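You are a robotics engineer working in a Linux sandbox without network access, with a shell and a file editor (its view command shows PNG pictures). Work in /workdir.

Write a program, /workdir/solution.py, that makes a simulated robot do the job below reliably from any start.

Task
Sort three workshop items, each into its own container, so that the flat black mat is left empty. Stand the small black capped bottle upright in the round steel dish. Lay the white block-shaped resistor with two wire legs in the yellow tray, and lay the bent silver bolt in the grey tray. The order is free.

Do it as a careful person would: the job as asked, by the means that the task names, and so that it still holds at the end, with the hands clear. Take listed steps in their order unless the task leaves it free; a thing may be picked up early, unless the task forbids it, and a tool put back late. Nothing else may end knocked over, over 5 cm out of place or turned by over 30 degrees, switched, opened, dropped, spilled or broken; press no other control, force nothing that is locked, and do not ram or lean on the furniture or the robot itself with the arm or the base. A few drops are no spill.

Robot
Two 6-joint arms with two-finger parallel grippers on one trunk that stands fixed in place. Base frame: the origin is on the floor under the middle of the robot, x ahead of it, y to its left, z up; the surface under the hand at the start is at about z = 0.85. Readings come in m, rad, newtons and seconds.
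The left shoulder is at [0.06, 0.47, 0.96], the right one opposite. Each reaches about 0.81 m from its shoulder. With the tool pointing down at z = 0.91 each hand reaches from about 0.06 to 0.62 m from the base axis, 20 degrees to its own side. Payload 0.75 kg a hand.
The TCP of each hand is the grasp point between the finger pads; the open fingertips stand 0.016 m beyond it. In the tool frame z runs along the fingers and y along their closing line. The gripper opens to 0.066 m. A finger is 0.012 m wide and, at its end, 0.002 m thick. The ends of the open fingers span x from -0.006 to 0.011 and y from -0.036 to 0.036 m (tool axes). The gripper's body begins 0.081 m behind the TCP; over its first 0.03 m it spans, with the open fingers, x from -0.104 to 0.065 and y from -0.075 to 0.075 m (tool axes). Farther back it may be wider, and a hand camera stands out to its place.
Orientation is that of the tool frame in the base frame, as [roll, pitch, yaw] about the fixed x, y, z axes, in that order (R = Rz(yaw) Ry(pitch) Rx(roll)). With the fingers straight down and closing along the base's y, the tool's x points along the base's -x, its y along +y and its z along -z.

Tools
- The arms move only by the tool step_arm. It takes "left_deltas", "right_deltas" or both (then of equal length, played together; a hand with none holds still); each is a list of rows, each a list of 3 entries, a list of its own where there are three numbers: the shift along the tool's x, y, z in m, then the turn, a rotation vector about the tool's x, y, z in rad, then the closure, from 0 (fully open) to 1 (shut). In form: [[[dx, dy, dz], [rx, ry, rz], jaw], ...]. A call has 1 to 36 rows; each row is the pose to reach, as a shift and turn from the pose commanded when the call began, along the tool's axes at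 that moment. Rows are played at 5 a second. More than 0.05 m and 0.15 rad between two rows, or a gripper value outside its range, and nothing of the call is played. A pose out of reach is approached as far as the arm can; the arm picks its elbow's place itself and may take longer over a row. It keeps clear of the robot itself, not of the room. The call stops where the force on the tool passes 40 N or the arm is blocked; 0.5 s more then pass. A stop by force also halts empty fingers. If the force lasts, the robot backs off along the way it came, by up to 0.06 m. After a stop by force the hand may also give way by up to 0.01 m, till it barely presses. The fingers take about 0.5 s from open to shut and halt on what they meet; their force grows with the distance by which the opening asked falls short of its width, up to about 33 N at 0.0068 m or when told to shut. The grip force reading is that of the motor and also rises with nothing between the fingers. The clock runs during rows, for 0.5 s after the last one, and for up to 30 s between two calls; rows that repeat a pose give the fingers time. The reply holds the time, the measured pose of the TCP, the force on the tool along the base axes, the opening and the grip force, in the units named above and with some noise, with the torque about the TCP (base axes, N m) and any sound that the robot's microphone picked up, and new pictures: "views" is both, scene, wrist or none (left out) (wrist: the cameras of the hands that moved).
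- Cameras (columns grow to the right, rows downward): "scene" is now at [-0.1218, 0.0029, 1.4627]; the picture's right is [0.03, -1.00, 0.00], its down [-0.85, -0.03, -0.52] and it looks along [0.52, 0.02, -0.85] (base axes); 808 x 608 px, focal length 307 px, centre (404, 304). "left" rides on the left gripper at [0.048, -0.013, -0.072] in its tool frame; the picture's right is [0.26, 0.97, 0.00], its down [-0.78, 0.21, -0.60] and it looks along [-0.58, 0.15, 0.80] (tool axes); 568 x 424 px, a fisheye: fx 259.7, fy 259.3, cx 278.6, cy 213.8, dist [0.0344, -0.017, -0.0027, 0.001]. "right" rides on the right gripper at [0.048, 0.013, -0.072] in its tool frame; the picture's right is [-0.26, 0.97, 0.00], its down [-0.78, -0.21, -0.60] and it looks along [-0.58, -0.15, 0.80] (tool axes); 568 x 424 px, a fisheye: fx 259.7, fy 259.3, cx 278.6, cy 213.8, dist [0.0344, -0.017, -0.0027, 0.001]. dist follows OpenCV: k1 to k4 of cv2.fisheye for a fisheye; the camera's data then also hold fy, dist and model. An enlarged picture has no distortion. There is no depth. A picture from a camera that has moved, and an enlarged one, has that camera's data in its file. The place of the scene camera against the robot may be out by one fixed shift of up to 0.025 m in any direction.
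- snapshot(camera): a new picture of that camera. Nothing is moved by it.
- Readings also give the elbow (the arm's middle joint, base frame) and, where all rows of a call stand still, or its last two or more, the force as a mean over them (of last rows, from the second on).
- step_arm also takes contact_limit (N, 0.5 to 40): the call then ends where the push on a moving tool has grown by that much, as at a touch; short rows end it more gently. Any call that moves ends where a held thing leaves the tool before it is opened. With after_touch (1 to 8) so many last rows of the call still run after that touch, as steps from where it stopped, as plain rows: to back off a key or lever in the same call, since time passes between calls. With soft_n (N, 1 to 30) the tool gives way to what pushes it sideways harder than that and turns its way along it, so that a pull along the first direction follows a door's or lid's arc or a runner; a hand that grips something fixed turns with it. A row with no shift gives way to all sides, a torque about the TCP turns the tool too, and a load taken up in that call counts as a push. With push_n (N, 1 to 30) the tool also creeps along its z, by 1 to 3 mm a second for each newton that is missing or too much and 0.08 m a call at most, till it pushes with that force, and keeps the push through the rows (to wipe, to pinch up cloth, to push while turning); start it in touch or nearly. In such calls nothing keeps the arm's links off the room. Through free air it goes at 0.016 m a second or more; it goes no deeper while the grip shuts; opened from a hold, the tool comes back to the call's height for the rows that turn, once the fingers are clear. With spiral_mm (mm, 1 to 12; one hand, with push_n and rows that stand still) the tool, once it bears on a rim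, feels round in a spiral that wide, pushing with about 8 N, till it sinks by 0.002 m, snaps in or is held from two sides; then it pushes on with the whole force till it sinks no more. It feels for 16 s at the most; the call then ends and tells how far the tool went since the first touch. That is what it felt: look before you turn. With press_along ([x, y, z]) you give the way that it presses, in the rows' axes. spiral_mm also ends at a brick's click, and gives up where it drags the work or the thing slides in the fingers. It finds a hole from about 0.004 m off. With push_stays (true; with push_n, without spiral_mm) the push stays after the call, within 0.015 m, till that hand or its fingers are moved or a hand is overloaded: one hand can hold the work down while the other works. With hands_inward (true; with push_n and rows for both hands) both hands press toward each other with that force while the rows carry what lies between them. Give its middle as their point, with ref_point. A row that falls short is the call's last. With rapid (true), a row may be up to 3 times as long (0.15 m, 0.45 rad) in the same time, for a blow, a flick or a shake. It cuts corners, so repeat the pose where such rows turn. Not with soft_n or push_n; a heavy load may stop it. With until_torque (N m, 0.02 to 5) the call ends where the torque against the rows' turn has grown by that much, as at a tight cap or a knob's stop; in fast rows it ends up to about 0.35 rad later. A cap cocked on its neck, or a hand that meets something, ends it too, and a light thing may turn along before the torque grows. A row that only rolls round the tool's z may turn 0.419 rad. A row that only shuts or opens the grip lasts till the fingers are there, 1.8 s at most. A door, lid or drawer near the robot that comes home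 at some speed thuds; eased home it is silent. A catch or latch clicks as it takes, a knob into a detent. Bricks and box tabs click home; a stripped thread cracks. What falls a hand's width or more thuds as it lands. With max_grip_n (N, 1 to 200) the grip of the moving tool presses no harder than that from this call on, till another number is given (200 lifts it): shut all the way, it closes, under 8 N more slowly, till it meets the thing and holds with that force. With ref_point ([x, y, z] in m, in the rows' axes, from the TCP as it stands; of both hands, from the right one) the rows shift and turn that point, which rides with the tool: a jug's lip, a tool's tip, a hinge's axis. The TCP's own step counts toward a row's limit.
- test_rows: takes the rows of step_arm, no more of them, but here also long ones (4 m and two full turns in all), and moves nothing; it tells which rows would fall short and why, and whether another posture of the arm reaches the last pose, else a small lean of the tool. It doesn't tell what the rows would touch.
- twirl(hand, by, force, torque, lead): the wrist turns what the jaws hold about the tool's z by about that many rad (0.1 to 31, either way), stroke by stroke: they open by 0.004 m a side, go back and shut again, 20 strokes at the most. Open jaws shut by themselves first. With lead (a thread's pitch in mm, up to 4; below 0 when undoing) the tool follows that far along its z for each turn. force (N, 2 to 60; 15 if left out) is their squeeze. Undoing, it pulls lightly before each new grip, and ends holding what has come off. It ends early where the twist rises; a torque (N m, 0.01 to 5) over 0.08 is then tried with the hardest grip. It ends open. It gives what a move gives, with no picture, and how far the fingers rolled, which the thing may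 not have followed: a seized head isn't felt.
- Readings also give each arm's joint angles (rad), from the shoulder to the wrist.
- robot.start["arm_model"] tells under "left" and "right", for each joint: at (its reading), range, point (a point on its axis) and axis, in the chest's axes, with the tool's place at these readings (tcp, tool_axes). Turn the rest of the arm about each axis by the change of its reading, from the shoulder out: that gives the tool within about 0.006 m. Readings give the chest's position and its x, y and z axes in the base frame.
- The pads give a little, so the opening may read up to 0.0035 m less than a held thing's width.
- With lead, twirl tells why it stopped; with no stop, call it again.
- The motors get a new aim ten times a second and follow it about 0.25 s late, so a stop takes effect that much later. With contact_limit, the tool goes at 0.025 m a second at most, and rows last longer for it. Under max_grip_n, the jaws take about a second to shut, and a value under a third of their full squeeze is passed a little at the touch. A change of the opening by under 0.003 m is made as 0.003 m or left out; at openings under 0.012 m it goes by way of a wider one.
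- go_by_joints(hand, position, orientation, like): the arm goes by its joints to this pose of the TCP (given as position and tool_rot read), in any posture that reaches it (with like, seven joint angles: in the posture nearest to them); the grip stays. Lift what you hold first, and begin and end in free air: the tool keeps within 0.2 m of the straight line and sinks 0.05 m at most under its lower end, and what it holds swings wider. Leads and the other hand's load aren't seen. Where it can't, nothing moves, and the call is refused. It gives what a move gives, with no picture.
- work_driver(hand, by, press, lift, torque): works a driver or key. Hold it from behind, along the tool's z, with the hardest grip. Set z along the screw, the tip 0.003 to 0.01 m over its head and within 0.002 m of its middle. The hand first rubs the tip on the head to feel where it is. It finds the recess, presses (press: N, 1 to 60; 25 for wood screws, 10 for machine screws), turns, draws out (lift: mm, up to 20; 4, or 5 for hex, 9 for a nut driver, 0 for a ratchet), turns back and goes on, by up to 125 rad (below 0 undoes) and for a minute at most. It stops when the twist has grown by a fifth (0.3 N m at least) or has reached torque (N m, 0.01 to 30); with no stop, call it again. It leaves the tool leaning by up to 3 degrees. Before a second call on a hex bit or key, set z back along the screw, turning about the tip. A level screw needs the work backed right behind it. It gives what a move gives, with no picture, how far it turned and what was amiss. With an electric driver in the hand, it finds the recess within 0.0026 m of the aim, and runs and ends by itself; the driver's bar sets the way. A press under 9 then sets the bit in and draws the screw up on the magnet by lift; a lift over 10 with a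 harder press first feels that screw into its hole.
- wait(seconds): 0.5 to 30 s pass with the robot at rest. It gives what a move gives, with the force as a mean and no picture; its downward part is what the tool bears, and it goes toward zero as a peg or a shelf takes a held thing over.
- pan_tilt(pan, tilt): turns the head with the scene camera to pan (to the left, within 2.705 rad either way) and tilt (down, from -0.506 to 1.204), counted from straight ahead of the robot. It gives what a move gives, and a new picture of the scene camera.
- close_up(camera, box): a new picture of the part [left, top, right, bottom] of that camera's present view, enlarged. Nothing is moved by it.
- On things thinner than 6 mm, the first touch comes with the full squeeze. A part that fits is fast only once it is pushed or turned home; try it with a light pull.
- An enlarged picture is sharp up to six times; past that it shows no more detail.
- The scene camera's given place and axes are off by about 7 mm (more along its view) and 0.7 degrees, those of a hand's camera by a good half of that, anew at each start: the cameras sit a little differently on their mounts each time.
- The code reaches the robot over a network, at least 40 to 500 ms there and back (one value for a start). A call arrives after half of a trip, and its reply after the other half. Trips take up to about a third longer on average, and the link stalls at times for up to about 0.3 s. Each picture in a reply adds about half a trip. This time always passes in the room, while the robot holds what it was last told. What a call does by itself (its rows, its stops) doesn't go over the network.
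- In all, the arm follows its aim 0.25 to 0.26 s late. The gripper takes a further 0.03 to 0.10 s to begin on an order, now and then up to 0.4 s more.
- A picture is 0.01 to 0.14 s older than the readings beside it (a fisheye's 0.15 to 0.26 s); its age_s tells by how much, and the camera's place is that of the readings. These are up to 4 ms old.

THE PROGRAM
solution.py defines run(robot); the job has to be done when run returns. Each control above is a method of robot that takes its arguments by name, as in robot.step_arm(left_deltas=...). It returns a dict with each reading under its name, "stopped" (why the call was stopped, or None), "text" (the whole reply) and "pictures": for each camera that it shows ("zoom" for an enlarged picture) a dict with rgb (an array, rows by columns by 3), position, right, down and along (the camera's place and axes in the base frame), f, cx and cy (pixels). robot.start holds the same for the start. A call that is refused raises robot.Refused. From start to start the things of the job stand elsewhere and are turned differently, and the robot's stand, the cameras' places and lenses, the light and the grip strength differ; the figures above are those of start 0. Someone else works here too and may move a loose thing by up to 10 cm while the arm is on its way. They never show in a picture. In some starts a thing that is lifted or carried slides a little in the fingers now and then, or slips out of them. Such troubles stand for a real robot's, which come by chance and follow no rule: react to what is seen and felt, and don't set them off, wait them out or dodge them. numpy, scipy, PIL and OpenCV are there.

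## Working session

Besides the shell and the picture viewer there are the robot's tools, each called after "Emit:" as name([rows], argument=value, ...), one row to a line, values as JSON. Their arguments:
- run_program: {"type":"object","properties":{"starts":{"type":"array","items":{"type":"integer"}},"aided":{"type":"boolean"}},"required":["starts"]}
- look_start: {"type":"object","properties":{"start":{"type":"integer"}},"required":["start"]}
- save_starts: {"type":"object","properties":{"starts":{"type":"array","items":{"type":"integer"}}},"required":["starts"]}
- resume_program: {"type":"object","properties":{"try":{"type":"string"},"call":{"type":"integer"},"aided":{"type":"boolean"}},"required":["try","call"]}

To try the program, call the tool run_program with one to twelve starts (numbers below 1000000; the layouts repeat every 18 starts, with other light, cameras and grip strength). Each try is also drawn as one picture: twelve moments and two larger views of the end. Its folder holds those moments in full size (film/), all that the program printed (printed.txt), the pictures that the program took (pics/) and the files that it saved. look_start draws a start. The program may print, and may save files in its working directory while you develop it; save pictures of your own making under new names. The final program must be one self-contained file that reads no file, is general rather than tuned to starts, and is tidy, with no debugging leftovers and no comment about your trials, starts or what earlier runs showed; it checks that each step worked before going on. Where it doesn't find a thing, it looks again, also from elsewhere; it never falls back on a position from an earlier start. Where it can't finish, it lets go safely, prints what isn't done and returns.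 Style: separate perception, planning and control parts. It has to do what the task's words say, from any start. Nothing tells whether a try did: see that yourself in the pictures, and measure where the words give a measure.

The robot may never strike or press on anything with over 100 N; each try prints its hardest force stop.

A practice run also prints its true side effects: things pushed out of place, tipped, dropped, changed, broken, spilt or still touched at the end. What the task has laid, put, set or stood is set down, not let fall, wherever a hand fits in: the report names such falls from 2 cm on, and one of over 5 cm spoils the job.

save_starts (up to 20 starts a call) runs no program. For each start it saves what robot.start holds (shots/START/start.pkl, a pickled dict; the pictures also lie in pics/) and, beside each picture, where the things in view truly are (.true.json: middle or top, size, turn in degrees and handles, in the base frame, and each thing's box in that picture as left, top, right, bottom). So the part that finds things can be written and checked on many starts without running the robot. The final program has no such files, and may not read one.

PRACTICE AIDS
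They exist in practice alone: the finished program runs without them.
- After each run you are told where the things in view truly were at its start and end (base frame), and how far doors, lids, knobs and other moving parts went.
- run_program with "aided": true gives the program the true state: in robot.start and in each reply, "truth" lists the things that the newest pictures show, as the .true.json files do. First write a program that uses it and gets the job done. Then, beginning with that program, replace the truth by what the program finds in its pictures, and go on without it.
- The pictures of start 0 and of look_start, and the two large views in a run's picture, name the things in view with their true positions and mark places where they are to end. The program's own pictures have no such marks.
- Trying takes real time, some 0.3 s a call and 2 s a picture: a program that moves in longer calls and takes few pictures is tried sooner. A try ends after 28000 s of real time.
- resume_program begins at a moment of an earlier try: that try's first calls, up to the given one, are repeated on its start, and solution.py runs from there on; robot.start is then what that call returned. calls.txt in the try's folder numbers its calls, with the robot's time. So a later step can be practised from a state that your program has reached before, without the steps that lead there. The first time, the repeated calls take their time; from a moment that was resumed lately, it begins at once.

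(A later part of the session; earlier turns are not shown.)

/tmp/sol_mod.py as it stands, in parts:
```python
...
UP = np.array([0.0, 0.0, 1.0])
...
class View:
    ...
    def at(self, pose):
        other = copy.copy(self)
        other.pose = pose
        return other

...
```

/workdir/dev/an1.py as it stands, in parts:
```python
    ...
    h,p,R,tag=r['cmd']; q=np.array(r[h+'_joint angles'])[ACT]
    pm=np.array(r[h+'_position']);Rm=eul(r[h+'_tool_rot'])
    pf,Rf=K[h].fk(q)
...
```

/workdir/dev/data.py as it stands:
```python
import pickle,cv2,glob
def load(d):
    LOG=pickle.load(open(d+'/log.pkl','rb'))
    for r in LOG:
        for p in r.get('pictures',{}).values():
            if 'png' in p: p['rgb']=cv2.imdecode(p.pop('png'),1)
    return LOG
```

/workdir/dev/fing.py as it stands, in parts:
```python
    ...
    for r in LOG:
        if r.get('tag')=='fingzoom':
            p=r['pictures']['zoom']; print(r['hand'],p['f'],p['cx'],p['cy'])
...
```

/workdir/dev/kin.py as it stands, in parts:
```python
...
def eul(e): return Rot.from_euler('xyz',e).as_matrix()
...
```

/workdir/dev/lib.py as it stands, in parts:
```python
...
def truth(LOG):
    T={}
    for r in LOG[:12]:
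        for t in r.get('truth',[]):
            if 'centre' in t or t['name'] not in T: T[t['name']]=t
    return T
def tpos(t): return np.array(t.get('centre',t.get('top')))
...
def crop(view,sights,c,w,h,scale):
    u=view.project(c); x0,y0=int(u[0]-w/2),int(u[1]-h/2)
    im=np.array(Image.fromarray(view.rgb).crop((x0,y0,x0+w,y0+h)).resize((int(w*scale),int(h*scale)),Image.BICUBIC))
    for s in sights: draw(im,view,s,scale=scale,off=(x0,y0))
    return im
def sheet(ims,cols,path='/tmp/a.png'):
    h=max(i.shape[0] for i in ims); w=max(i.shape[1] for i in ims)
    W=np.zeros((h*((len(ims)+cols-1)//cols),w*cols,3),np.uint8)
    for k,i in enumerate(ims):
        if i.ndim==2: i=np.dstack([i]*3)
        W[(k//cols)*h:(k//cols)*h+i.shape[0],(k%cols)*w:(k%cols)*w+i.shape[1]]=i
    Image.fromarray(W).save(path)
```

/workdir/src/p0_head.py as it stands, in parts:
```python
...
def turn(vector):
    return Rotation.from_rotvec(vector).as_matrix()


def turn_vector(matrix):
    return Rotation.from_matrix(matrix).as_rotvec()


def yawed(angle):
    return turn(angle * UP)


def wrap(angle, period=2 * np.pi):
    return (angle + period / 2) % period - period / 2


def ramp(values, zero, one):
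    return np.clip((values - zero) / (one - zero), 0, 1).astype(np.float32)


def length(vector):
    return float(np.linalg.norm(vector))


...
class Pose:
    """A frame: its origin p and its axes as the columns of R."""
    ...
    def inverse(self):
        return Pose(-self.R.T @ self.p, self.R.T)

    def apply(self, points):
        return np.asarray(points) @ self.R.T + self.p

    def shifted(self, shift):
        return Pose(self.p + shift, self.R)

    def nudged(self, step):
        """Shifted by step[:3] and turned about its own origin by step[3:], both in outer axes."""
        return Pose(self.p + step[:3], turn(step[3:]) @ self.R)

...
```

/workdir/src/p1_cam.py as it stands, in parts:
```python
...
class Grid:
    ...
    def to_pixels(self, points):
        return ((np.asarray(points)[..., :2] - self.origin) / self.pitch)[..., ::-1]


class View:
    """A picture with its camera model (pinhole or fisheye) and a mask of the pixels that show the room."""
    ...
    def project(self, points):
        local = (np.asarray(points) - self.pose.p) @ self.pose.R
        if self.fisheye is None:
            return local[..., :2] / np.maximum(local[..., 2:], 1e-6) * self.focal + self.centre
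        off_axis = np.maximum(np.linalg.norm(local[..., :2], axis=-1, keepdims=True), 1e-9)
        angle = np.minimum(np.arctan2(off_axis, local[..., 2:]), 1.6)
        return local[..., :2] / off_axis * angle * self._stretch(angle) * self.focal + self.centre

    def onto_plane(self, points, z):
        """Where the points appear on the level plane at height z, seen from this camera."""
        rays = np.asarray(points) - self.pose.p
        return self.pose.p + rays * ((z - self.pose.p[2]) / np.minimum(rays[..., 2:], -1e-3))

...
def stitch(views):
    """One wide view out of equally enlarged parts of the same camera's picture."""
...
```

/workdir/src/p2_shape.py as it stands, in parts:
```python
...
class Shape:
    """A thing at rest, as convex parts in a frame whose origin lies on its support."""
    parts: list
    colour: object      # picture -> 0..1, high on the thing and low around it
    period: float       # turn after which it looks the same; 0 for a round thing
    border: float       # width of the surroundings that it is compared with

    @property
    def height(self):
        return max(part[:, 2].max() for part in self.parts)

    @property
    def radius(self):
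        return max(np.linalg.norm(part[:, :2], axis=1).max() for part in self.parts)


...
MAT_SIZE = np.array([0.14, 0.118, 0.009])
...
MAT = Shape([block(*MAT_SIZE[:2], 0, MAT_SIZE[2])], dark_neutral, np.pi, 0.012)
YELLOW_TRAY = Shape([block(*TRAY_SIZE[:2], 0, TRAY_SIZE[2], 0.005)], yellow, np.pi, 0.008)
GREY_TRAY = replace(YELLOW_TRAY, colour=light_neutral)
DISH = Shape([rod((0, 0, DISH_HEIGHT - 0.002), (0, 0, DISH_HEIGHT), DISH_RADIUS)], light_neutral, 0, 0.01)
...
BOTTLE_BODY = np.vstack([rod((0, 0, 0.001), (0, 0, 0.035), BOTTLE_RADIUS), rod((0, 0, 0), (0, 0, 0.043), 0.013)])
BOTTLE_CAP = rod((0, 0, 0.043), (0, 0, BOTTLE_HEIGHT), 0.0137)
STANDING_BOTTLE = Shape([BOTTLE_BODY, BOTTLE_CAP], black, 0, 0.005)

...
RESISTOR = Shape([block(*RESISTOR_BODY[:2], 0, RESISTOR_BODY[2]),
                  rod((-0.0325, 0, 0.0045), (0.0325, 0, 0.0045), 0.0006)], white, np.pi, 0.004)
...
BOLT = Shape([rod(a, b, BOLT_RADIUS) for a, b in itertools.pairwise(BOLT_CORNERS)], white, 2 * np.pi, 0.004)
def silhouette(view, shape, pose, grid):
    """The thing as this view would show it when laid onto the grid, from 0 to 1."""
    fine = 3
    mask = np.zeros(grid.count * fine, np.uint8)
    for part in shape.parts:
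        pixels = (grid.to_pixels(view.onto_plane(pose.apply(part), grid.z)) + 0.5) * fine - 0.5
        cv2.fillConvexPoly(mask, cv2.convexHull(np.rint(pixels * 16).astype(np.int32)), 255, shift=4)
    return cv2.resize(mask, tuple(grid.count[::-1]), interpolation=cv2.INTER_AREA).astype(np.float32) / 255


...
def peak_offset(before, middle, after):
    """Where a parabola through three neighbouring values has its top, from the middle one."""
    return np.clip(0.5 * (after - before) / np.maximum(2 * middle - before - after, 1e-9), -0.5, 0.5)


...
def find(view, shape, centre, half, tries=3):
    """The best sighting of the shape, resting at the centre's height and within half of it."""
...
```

View /tmp/a.png

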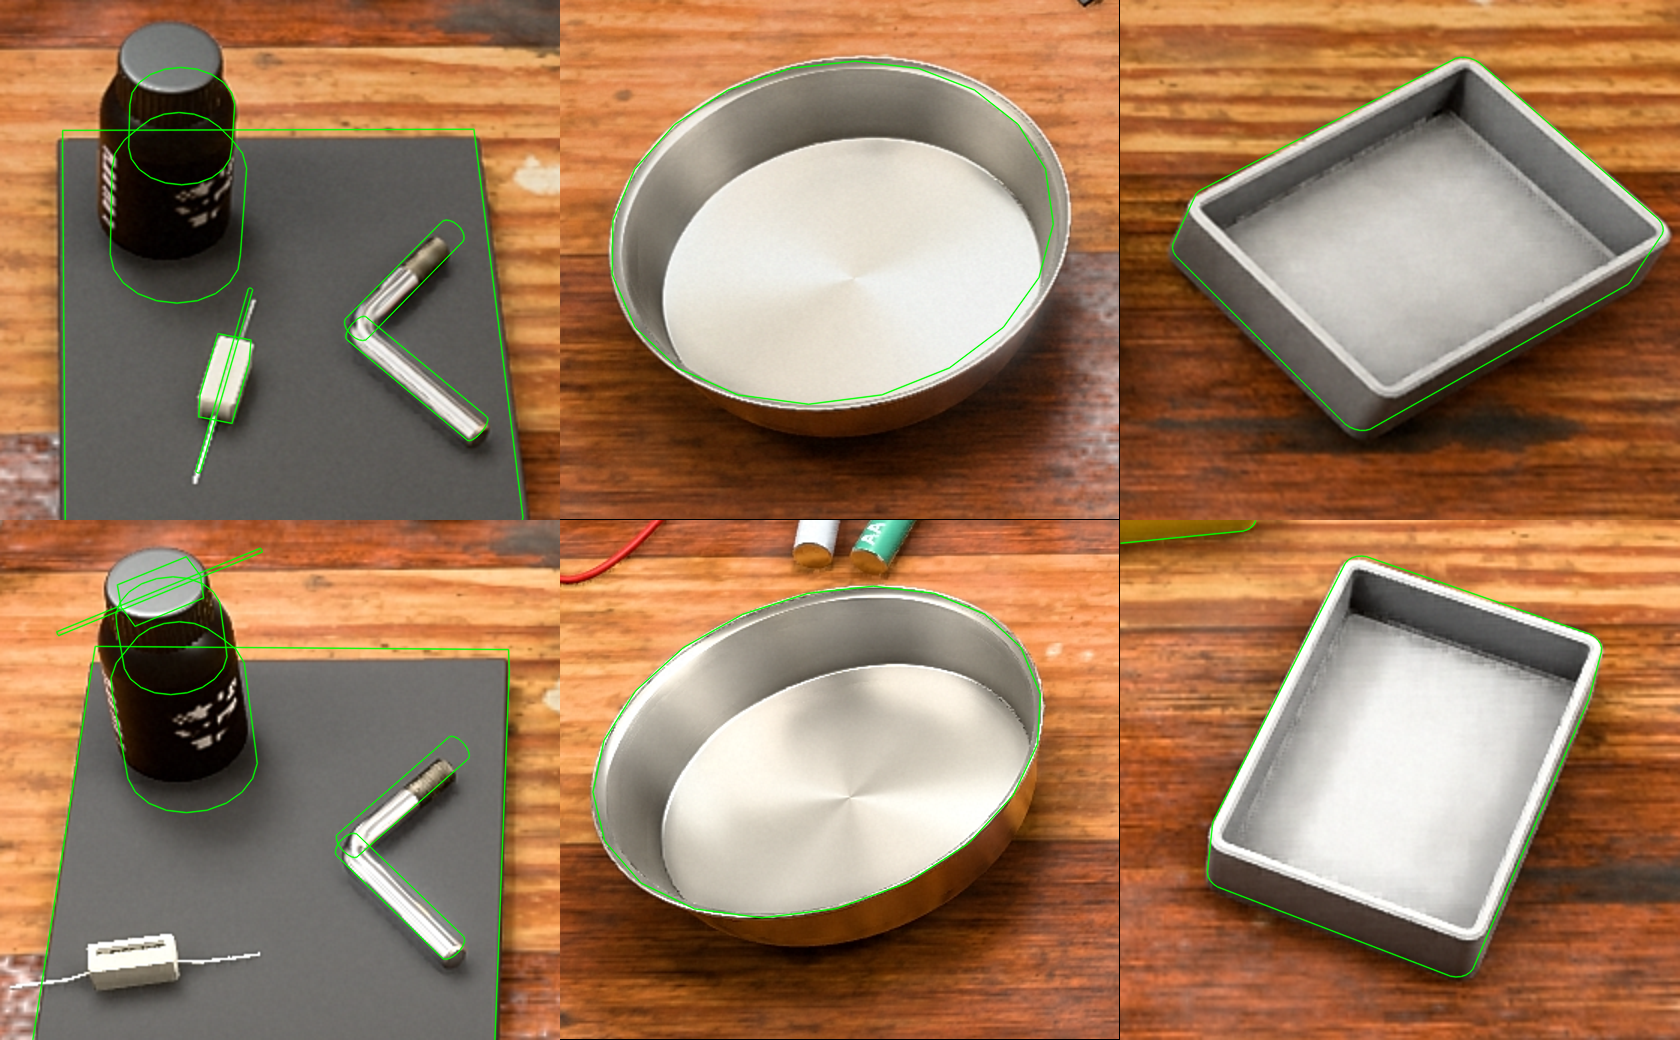

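```bash
cd /workdir/src; cat > p3_calib.py <<'E'
# ---------------------------------------------------------------------------------------------------
# Perception: where the cameras truly are
# ---------------------------------------------------------------------------------------------------

def refit(view, points, pixels, directions, prior, spread):
    """Moves the camera till the points meet their pixels, each along its direction (scaled by 1 / noise).

    spread is how far the camera may lie from the prior pose: a shift and a turn. Returns the moved view
    and the points' misses in units of their noise.
    """
    unit = np.repeat(spread, 3)

    def misses(step):
        return np.sum((view.at(prior.nudged(step * unit)).project(points) - pixels) * directions, axis=1)

    def cost(step):
        miss = misses(step)
        return np.r_[np.sign(miss) * 2 * np.sqrt(np.log1p(miss ** 2 / 4)), step]

    start = np.r_[view.pose.p - prior.p, turn_vector(view.pose.R @ prior.R.T)] / unit
    step = least_squares(cost, start + 1e-3, diff_step=1e-3, max_nfev=40).x
    return view.at(prior.nudged(step * unit)), np.abs(misses(step))


def find_edges(view, edges, reach):
    """Points along straight edges, the pixels where the picture brightens most across them, and the normals.

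    An edge is its two ends and a point on its dark side.
    """
    found = []
    red = cv2.GaussianBlur(view.rgb[..., 0].astype(np.float32), (0, 0), 0.7)
    across, along = np.arange(-reach, reach + 0.5, 0.5), np.arange(-2, 3)
    for start, end, dark in edges:
        points = start + np.linspace(0.08, 0.92, 20)[:, None] * (end - start)
        pixels = view.project(points)
        tangent = view.project(points + 0.01 * (end - start)) - pixels
        tangent /= np.linalg.norm(tangent, axis=1, keepdims=True)
        normal = tangent[:, ::-1] * [1, -1]
        normal *= np.sign(np.sum((pixels - view.project(dark)) * normal))
        probes = (pixels[:, None, None] + across[:, None, None] * normal[:, None, None]
                  + along[:, None] * tangent[:, None, None])
        profile = cv2.remap(red, probes.reshape(len(points), -1, 2).astype(np.float32), None, cv2.INTER_LINEAR,
                            borderMode=cv2.BORDER_REPLICATE).reshape(probes.shape[:3]).mean(2)
        rise = np.gradient(profile, axis=1)
        darkness = ramp(np.maximum.accumulate(profile, axis=1), 255, 60)
        rows, best = np.arange(len(points)), (rise * darkness)[:, 1:-1].argmax(1) + 1
        best = np.clip(best + np.array([rise[rows, np.clip(best + k, 0, len(across) - 1)]
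                                        for k in range(-2, 3)]).argmax(0) - 2, 1, len(across) - 2)
        offset = across[best] + 0.5 * peak_offset(*(rise[rows, best + k] for k in (-1, 0, 1)))
        clear = rise[rows, best] > 2.5
        found.append((points[clear], (pixels + offset[:, None] * normal)[clear], normal[clear]))
    return [np.vstack(column) for column in zip(*found)]


def fit_to_edges(view, edges, spread, reach):
    """The view with its camera moved so that known edges fall into place, and the share of them that do."""
    prior = view.pose
    for search, noise in ((reach, reach / 4), (reach / 2, 1.0), (3, 0.4)):
        points, pixels, normals = find_edges(view, edges, search)
        view, misses = refit(view, points, pixels, normals / noise, prior, spread)
    return view, np.sum(misses < 2.5) / (20 * len(edges))


def true_head_view(view, mat):
    """Corrects the head camera's height and tilt by the known size of the mat."""
    edges = []
    for outward in np.array([[1, 0, 0], [0, 1, 0], [-1, 0, 0], [0, -1, 0]]):
        middle, along = outward * (MAT_SIZE / 2 - MAT_ROUNDING), np.cross(UP, outward) * MAT_SIZE / 2
        if (view.pose.p - mat.apply(middle)) @ mat.R @ outward < 0:
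            middle = middle + MAT_SIZE * UP
        edges.append(mat.apply([middle - along, middle + along, middle - 0.02 * outward]))
    fitted, share = fit_to_edges(view, edges, (0.03, 0.025), 14)
    if share < 0.5:
        return view
    twist = yawed(turn_vector(view.pose.R @ fitted.pose.R.T)[2])
    return view.at(Pose(np.r_[view.pose.p[:2], fitted.pose.p[2]], twist @ fitted.pose.R))


E
sed -i 's/^MAT_SIZE = .*/&\nMAT_ROUNDING = 0.0003/' p2_shape.py
python3 - <<'E'
s=open('p2_shape.py').read()
s=s.replace("""    border: float       # width of the surroundings that it is compared with
""","""    border: float       # width of the surroundings that it is compared with
    blanks: tuple = ()  # parts in front that lack the colour
""")
s=s.replace("""    for part in shape.parts:
        pixels = (grid.to_pixels(view.onto_plane(pose.apply(part), grid.z)) + 0.5) * fine - 0.5
        cv2.fillConvexPoly(mask, cv2.convexHull(np.rint(pixels * 16).astype(np.int32)), 255, shift=4)
""","""    for parts, value in ((shape.parts, 255), (shape.blanks, 0)):
        for part in parts:
            pixels = (grid.to_pixels(view.onto_plane(pose.apply(part), grid.z)) + 0.5) * fine - 0.5
            cv2.fillConvexPoly(mask, cv2.convexHull(np.rint(pixels * 16).astype(np.int32)), value, shift=4)
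""")
s=s.replace("STANDING_BOTTLE = Shape([BOTTLE_BODY, BOTTLE_CAP], black, 0, 0.005)","STANDING_BOTTLE = Shape([BOTTLE_BODY, BOTTLE_CAP], black, 0, 0.005, (BOTTLE_CAP[20:],))")
open('p2_shape.py','w').write(s)
E
cd ../dev; cat > t2.py <<'E'
from lib import *
ims=[]
for d in sorted(glob.glob('../runs/004*')):
    LOG=load(d); T=truth(LOG); t0=time.time()
    v0=stitch([View(r['pictures']['zoom']) for r in LOG if r.get('tag')=='tile'])
    m=find(v0,MAT,(0.38,0,0.85),(0.22,0.55))
    v=true_head_view(v0,m.pose)
    o=d[-7:]+f' dz {(v.pose.p-v0.pose.p)[2]*1e3:.1f} rot {np.degrees(turn_vector(v.pose.R@v0.pose.R.T))}'; S=[];A=[];B=[]
    for n,sh in(('new carbon filter',MAT),('dish',DISH),('parts tray',YELLOW_TRAY),('scrap tray',GREY_TRAY)):
        s=find(v,sh,(0.38,0,0.85),(0.22,0.55)); S.append(s); A.append(s.pose.p[:2]); B.append(tpos(T[n])[:2])
    A=np.array(A)@[1,1j];B=np.array(B)@[1,1j]; k=np.vdot(B-B.mean(),A-A.mean())/np.vdot(B-B.mean(),B-B.mean())
    o+=f' scale {abs(k):.4f} yaw {np.degrees(np.angle(k)):.2f}'
    def tru(n):
        z=(tpos(T[n])[:2]@[1,1j]-B.mean())*k+A.mean(); return np.array([z.real,z.imag])
    c=S[0].pose.p+[0,0,0.009]
    for n,sh in(('flux bottle',STANDING_BOTTLE),('power resistor',RESISTOR),('bent bolt',BOLT)):
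        S.append(find(v,sh,c,0.09))
    for n,s in zip(['new carbon filter','dish','parts tray','scrap tray','flux bottle','power resistor','bent bolt'],S):
        o+=f" | {s.score:.2f} {((s.pose.p[:2]-tru(n))*1e3).round(1)} {np.degrees(wrap(s.pose.yaw-np.angle(k)-np.radians(T[n]['yaw']),np.pi/2)) if s.shape.period else 0:.1f}"
    print(o)
    if d[-2:] in('30','35'): ims+=[crop(v,S,c+[0.01,0,0.01],280,260,2),crop(v,S,S[1].pose.p+[0,0,.02],373,346,1.5),crop(v,S,S[2].pose.p,280,260,2)]
sheet(ims,3)
E
python3 t2.py
```

```text
start20 dz -28.4 rot [-0.05 -0.91 -0.  ] scale 0.9952 yaw 0.22 | 0.80 [ 3.9 -0. ] -0.6 | 0.87 [-2.  -0.5] 0.0 | 0.91 [-1.1  0.1] -0.0 | 0.82 [-0.7  0.4] 0.7 | 0.66 [-1.8 -0.3] 0.0 | 0.60 [-1.3 -0.3] 0.8 | 0.37 [ 4.8 -0.1] -2.1
start21 dz -17.8 rot [ 0.65 -0.93 -0.  ] scale 0.9972 yaw -0.02 | 0.79 [3.7 0.2] -0.4 | 0.92 [-1.5 -0.3] 0.0 | 0.90 [-0.9  0.1] -0.0 | 0.84 [-1.3  0.1] 0.4 | 0.70 [-2.4 -0.5] 0.0 | 0.40 [134.6   5.3] 24.1 | 0.43 [4.9 1.2] 0.1
start26 dz -11.1 rot [ 0.27 -0.56 -0.  ] scale 0.9994 yaw 0.10 | 0.79 [3.  0.2] 0.2 | 0.90 [-1.5 -0.4] 0.0 | 0.91 [-1.   0.1] -0.3 | 0.81 [-0.4  0.1] 0.1 | 0.68 [-1.5 -0.4] 0.0 | 0.45 [-0.6 -0. ] -7.1 | 0.46 [5.4 1. ] -0.0
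start27 dz -28.2 rot [-0.73 -0.95 -0.  ] scale 0.9961 yaw 0.29 | 0.83 [3.5 0. ] -0.7 | 0.91 [-2.4 -0.7] 0.0 | 0.90 [ 0.2 -0.3] 0.0 | 0.88 [-1.3  1. ] 0.1 | 0.71 [-2.2 -0.2] 0.0 | 0.48 [-1.   0.5] 7.2 | 0.42 [4.9 1.2] -0.0
start30 dz -13.6 rot [ 0.07  0.19 -0.  ] scale 0.9947 yaw 0.40 | 0.81 [ 0.5 -0.2] -0.5 | 0.83 [-0.6 -0.1] 0.0 | 0.87 [ 0.7 -0.2] 0.6 | 0.82 [-0.6  0.5] 0.1 | 0.68 [-0.4 -0.5] 0.0 | 0.50 [ 0.6 -0.3] -6.9 | 0.40 [ 5.5 -0.4] 0.5
start33 dz -38.9 rot [-0.08 -1.2   0.  ] scale 0.9968 yaw 0.06 | 0.78 [ 4.3 -0.1] -0.3 | 0.77 [-2.4 -0.7] 0.0 | 0.90 [-0.6  0.2] 0.5 | 0.84 [-1.3  0.5] 0.5 | 0.68 [-2.  -0.6] 0.0 | 0.55 [-1.7 -0.5] -3.1 | 0.38 [ 3.4 -1.3] -0.2
start35 dz -24.9 rot [ 0.46 -0.37  0.  ] scale 0.9944 yaw 0.06 | 0.83 [ 2.8 -0.1] -0.2 | 0.88 [-1.5 -0.4] 0.0 | 0.91 [-0.  -0.1] 0.5 | 0.86 [-1.2  0.6] 0.3 | 0.70 [-1.9 -1.1] 0.0 | 0.40 [ 1.4 -0.5] -10.8 | 0.43 [5.6 0.3] 1.1
```

View /tmp/a.png

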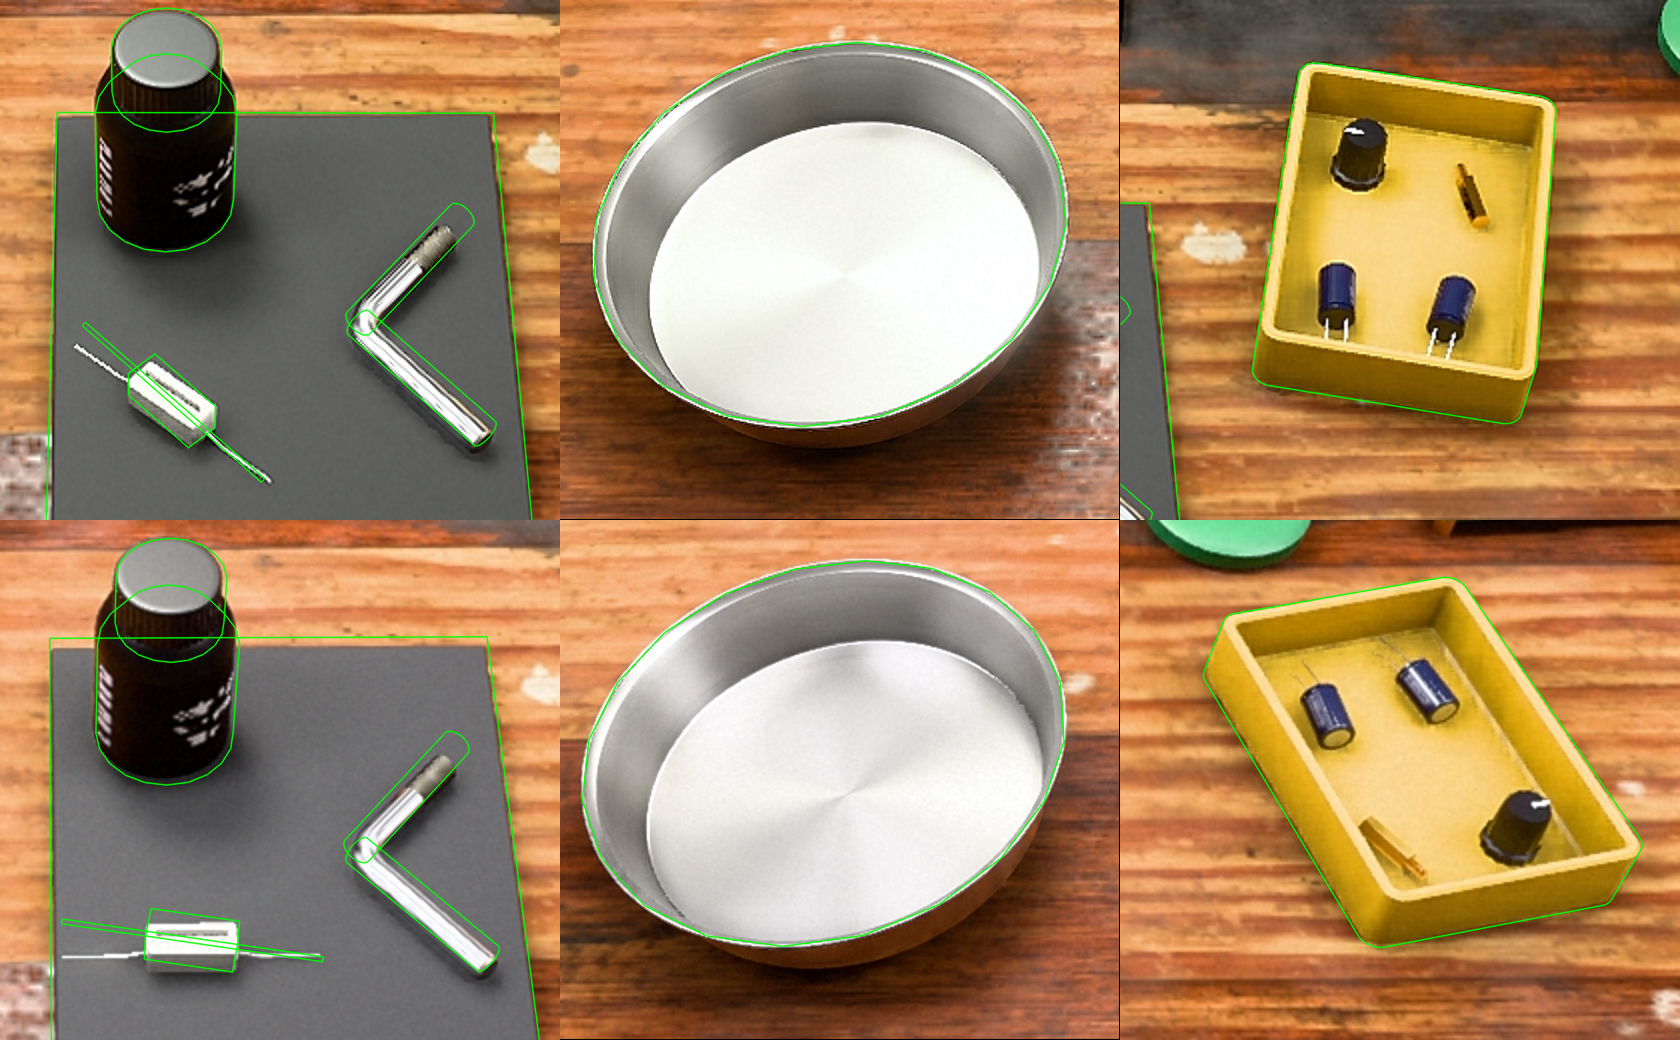

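```bash
cd /workdir/dev; cat > t3.py <<'E'
from lib import *
from kin import eul
# finger model: A (tip,+x), B (tip,-x), B2 (up the -x edge), C (outer tip), C2 (up the outer edge)
def edges(m,opening):
    ax,az,bx,bz,b2x,cy,c2x,c2y=m
    E=[]
    for s in(-1,1):
        P=lambda x,y,z:np.array([x,s*(opening/2+y),z])
        A,B,B2,C,C2=P(ax,0,az),P(bx,0,bz),P(b2x,0,-0.012),P(ax,cy,az),P(c2x,c2y,-0.004)
        dark=(A+B+B2+C2)/4
        E+=[(A,B,dark),(B,B2,dark),(C,C2,dark)]
    return E
obs=[]
for d in sorted(glob.glob('../runs/004*')):
    LOG=load(d)
    for h in('left','right'):
        rs=[r for r in LOG if 'cmd' in r and r['cmd'][0]==h and r.get('pictures')]
        zs=[r for r in LOG if r.get('tag')=='fingzoom' and r['hand']==h]
        r=rs[0]; tool=Pose(np.array(r[h+'_position']),eul(r[h+'_tool_rot']))
        V=[]
        for z,rr in zip(zs,rs):
            v=View(z['pictures']['zoom']); V.append((v,rr[h+'_opening']))
        mount=tool.inverse()@View(r['pictures'][h]).pose
        obs.append((d,h,V,mount))
for h in('left','right'):
    M=[o[3] for o in obs if o[1]==h]
    print(h,np.mean([m.p for m in M],0)*1e3,np.std([m.p for m in M],0)*1e3, np.round(Rotation.from_matrix([m.R for m in M]).mean().as_matrix().T,4).tolist())
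NOM={h:Pose(np.mean([o[3].p for o in obs if o[1]==h],0),Rotation.from_matrix([o[3].R for o in obs if o[1]==h]).mean().as_matrix()) for h in('left','right')}
# first guess from hand-picked corners of one start
d,h,V,_=[o for o in obs if o[0].endswith('27') and o[1]=='left'][0]
def tri(items):
    f=lambda x:np.concatenate([V[k][0].at(NOM['left']).project(x+[0,s*V[k][1]/2,0])-uv for k,s,uv in items])
    r=least_squares(f,[0,0,0.016]); return r.x*1e3,r.fun
print('A',tri([(0,-1,(113,210)),(1,-1,(231,238)),(0,1,(432,287)),(1,1,(330,262))]))
print('B',tri([(0,-1,(112,256)),(1,-1,(221,285)),(0,1,(414,326)),(1,1,(316,301))]))
pickle.dump((obs,NOM),open('/tmp/fobs.pkl','wb'))
E
python3 t3.py
```

```text
left [ 48.21 -12.56 -73.37] [0.24 0.33 0.09] [[0.256, 0.9667, -0.0007], [-0.7758, 0.205, -0.5968], [-0.5767, 0.1533, 0.8024]]
right [ 48.03  13.37 -72.09] [0.42 0.59 0.12] [[-0.2557, 0.9667, -0.0004], [-0.776, -0.2055, -0.5963], [-0.5766, -0.1522, 0.8028]]
A (array([ 7.49, -1.53, 15.35]), array([ 0.07, -0.55,  0.48,  0.29,  0.35,  0.22, -0.9 ,  0.07]))
B (array([-2.53, -1.33, 15.21]), array([-0.88,  0.64,  1.88, -2.8 , -0.4 , -0.17, -0.61,  2.37]))
```

```bash
cd /workdir/dev; cat > t4.py <<'E'
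from lib import *
obs,NOM=pickle.load(open('/tmp/fobs.pkl','rb'))
def edges(m,opening,h):
    ax,az,bx,bz,b2x,cy,c2x,c2y=m
    E=[]
    for s in(-1,1):
        P=lambda x,y,z:np.array([x,s*(opening/2+y),z])
        A,B,B2,C,C2=P(ax,0,az),P(bx,0,bz),P(b2x,0,-0.012),P(ax,cy,az),P(c2x,c2y,-0.004)
        dark=(A+B+B2+C2)/4
        near=(s<0)==(h=='left')
        E+=[(C,C2,dark)] if near and opening<0.03 else [(A,B,dark),(B,B2,dark),(C,C2,dark)]
    return E
m=np.array([0.0075,0.016,-0.003,0.016,-0.008,0.002,0.0135,0.012])
def coarse(v,nom,E):
    pts=np.vstack([a+np.linspace(0.1,0.9,8)[:,None]*(b-a) for a,b,_ in E]); 
    red=cv2.GaussianBlur(v.rgb.max(2).astype(np.float32),(0,0),1.5); dk=ramp(red,150,70)
    vv=v.at(nom); N=[]
    for a,b,dd in E:
        t=vv.project(b)-vv.project(a); n=t[::-1]*[1,-1]/length(t); n*=np.sign((vv.project(a)-vv.project(dd))@n); N+=[n]*8
    N=np.array(N); g=np.arange(-9,9.1,1.0)*1e-3
    sh=np.array(list(itertools.product(g,g,g)))
    px=vv.project(pts[None]-sh[:,None])
    f=lambda q:cv2.remap(dk,q.astype(np.float32),None,cv2.INTER_LINEAR,borderMode=cv2.BORDER_REPLICATE)
    sc=(f(px-4*N)-f(px+4*N)).mean(1); return nom.shifted(sh[sc.argmax()])
poses=[coarse(V[0][0],NOM[h],edges(m,V[0][1],h)) for d,h,V,_ in obs]
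for it,reach in enumerate([14,10,6,4,3]):
    data=[]
    for k,(d,h,V,_) in enumerate(obs):
        for v,op in V:
            for j,e in enumerate(edges(m,op,h)):
                pts,px,nr=find_edges(v.at(poses[k]),[e],reach)
                t=(pts-e[0])@(e[1]-e[0])/np.sum((e[1]-e[0])**2)
                data.append((k,v,op,h,j,t,px,nr))
    def f(x):
        mm=x[:8]*1e-3; st=x[8:].reshape(-1,6); out=[]
        P=[NOM[o[1]].nudged(s*[.003,.003,.003,.005,.005,.005]) for o,s in zip(obs,st)]; cache={}
        for k,v,op,h,j,t,px,nr in data:
            if (op,h) not in cache: cache[op,h]=edges(mm,op,h)
            a,b,_=cache[op,h][j]; out.append(((v.at(P[k]).project(a+t[:,None]*(b-a))-px)*nr).sum(1)/max(0.7,reach/5))
        return np.concatenate(out+[st.ravel()*0.5,[(mm[1]+mm[3]-0.032)*3e3*0]])
    x0=np.r_[m*1e3,np.concatenate([np.r_[(p.p-NOM[o[1]].p)/.003,turn_vector(p.R@NOM[o[1]].R.T)/.005] for p,o in zip(poses,obs)])]
    r=least_squares(f,x0,loss='soft_l1',max_nfev=12); m=r.x[:8]*1e-3; st=r.x[8:].reshape(-1,6)*[.003,.003,.003,.005,.005,.005]
    poses=[NOM[o[1]].nudged(s) for o,s in zip(obs,st)]
    print(m*1e3,np.median(np.abs(r.fun)),np.mean(np.abs(r.fun)<2))
print(np.c_[st[:,:3]*1e3,np.degrees(st[:,3:])])
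ims=[]
for k in (0,1,7):
    for v,op in obs[k][2]:
        im=v.rgb.copy()
        for a,b,_ in edges(m,op,obs[k][1]):
            cv2.polylines(im,[np.rint(v.at(poses[k]).project(np.array([a,b]))*16).astype(np.int32)],False,(0,255,0),1,cv2.LINE_AA,4)
        ims.append(im[150:500])
sheet(ims,3); pickle.dump({(o[0],o[1]):p for o,p in zip(obs,poses)},open('/tmp/mounts.pkl','wb'))
E
python3 t4.py
```

```text
[ 9.19 20.4  -0.87 19.95 -6.12  0.17 14.53 11.07] 0.1822963295730077 0.9871259568545581
[ 8.85 14.33 -1.35 14.3  -5.23  1.16 12.62  8.71] 0.2012774719642656 0.9686520376175548
[ 8.79 16.76 -1.36 16.78 -5.71  1.26 13.1   9.9 ] 0.23007958631072395 0.9350694444444444
[ 8.69 15.03 -1.48 15.05 -5.2   1.38 12.67  9.33] 0.2919317008247405 0.8693537178596248
[ 8.65 13.99 -1.58 14.01 -4.7   1.45 12.42  8.95] 0.29975001596318207 0.8896648044692738
[[-1.7  -0.1  -0.55  0.42 -0.23 -0.09]
 [ 1.21 -0.01  0.14 -0.3   0.31  0.12]
 [ 3.08 -4.84 -2.61  0.18  0.02  0.15]
 [ 3.62 -1.7  -5.16 -0.67 -0.17  0.25]
 [-1.76  0.81 -5.91 -0.16  0.54 -0.46]
 [-1.59  2.97  0.68 -0.9   0.05 -0.19]
 [ 1.28  1.   -1.95 -0.29  0.02  0.07]
 [-1.94 -0.91  2.37 -0.28  0.25 -0.26]
 [ 2.42  3.25  1.23 -0.06 -0.24 -0.12]
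 [-4.   -4.22  1.74  0.34 -0.22  0.47]
 [ 1.69 -2.26  2.43  0.3   0.25  0.11]
 [-5.14 -3.01  1.72 -0.34 -0.56  0.12]
 [ 1.65 -4.22  2.37  0.13  0.    0.17]
 [ 0.19  0.53 -3.9  -0.24 -0.07 -0.03]]
```

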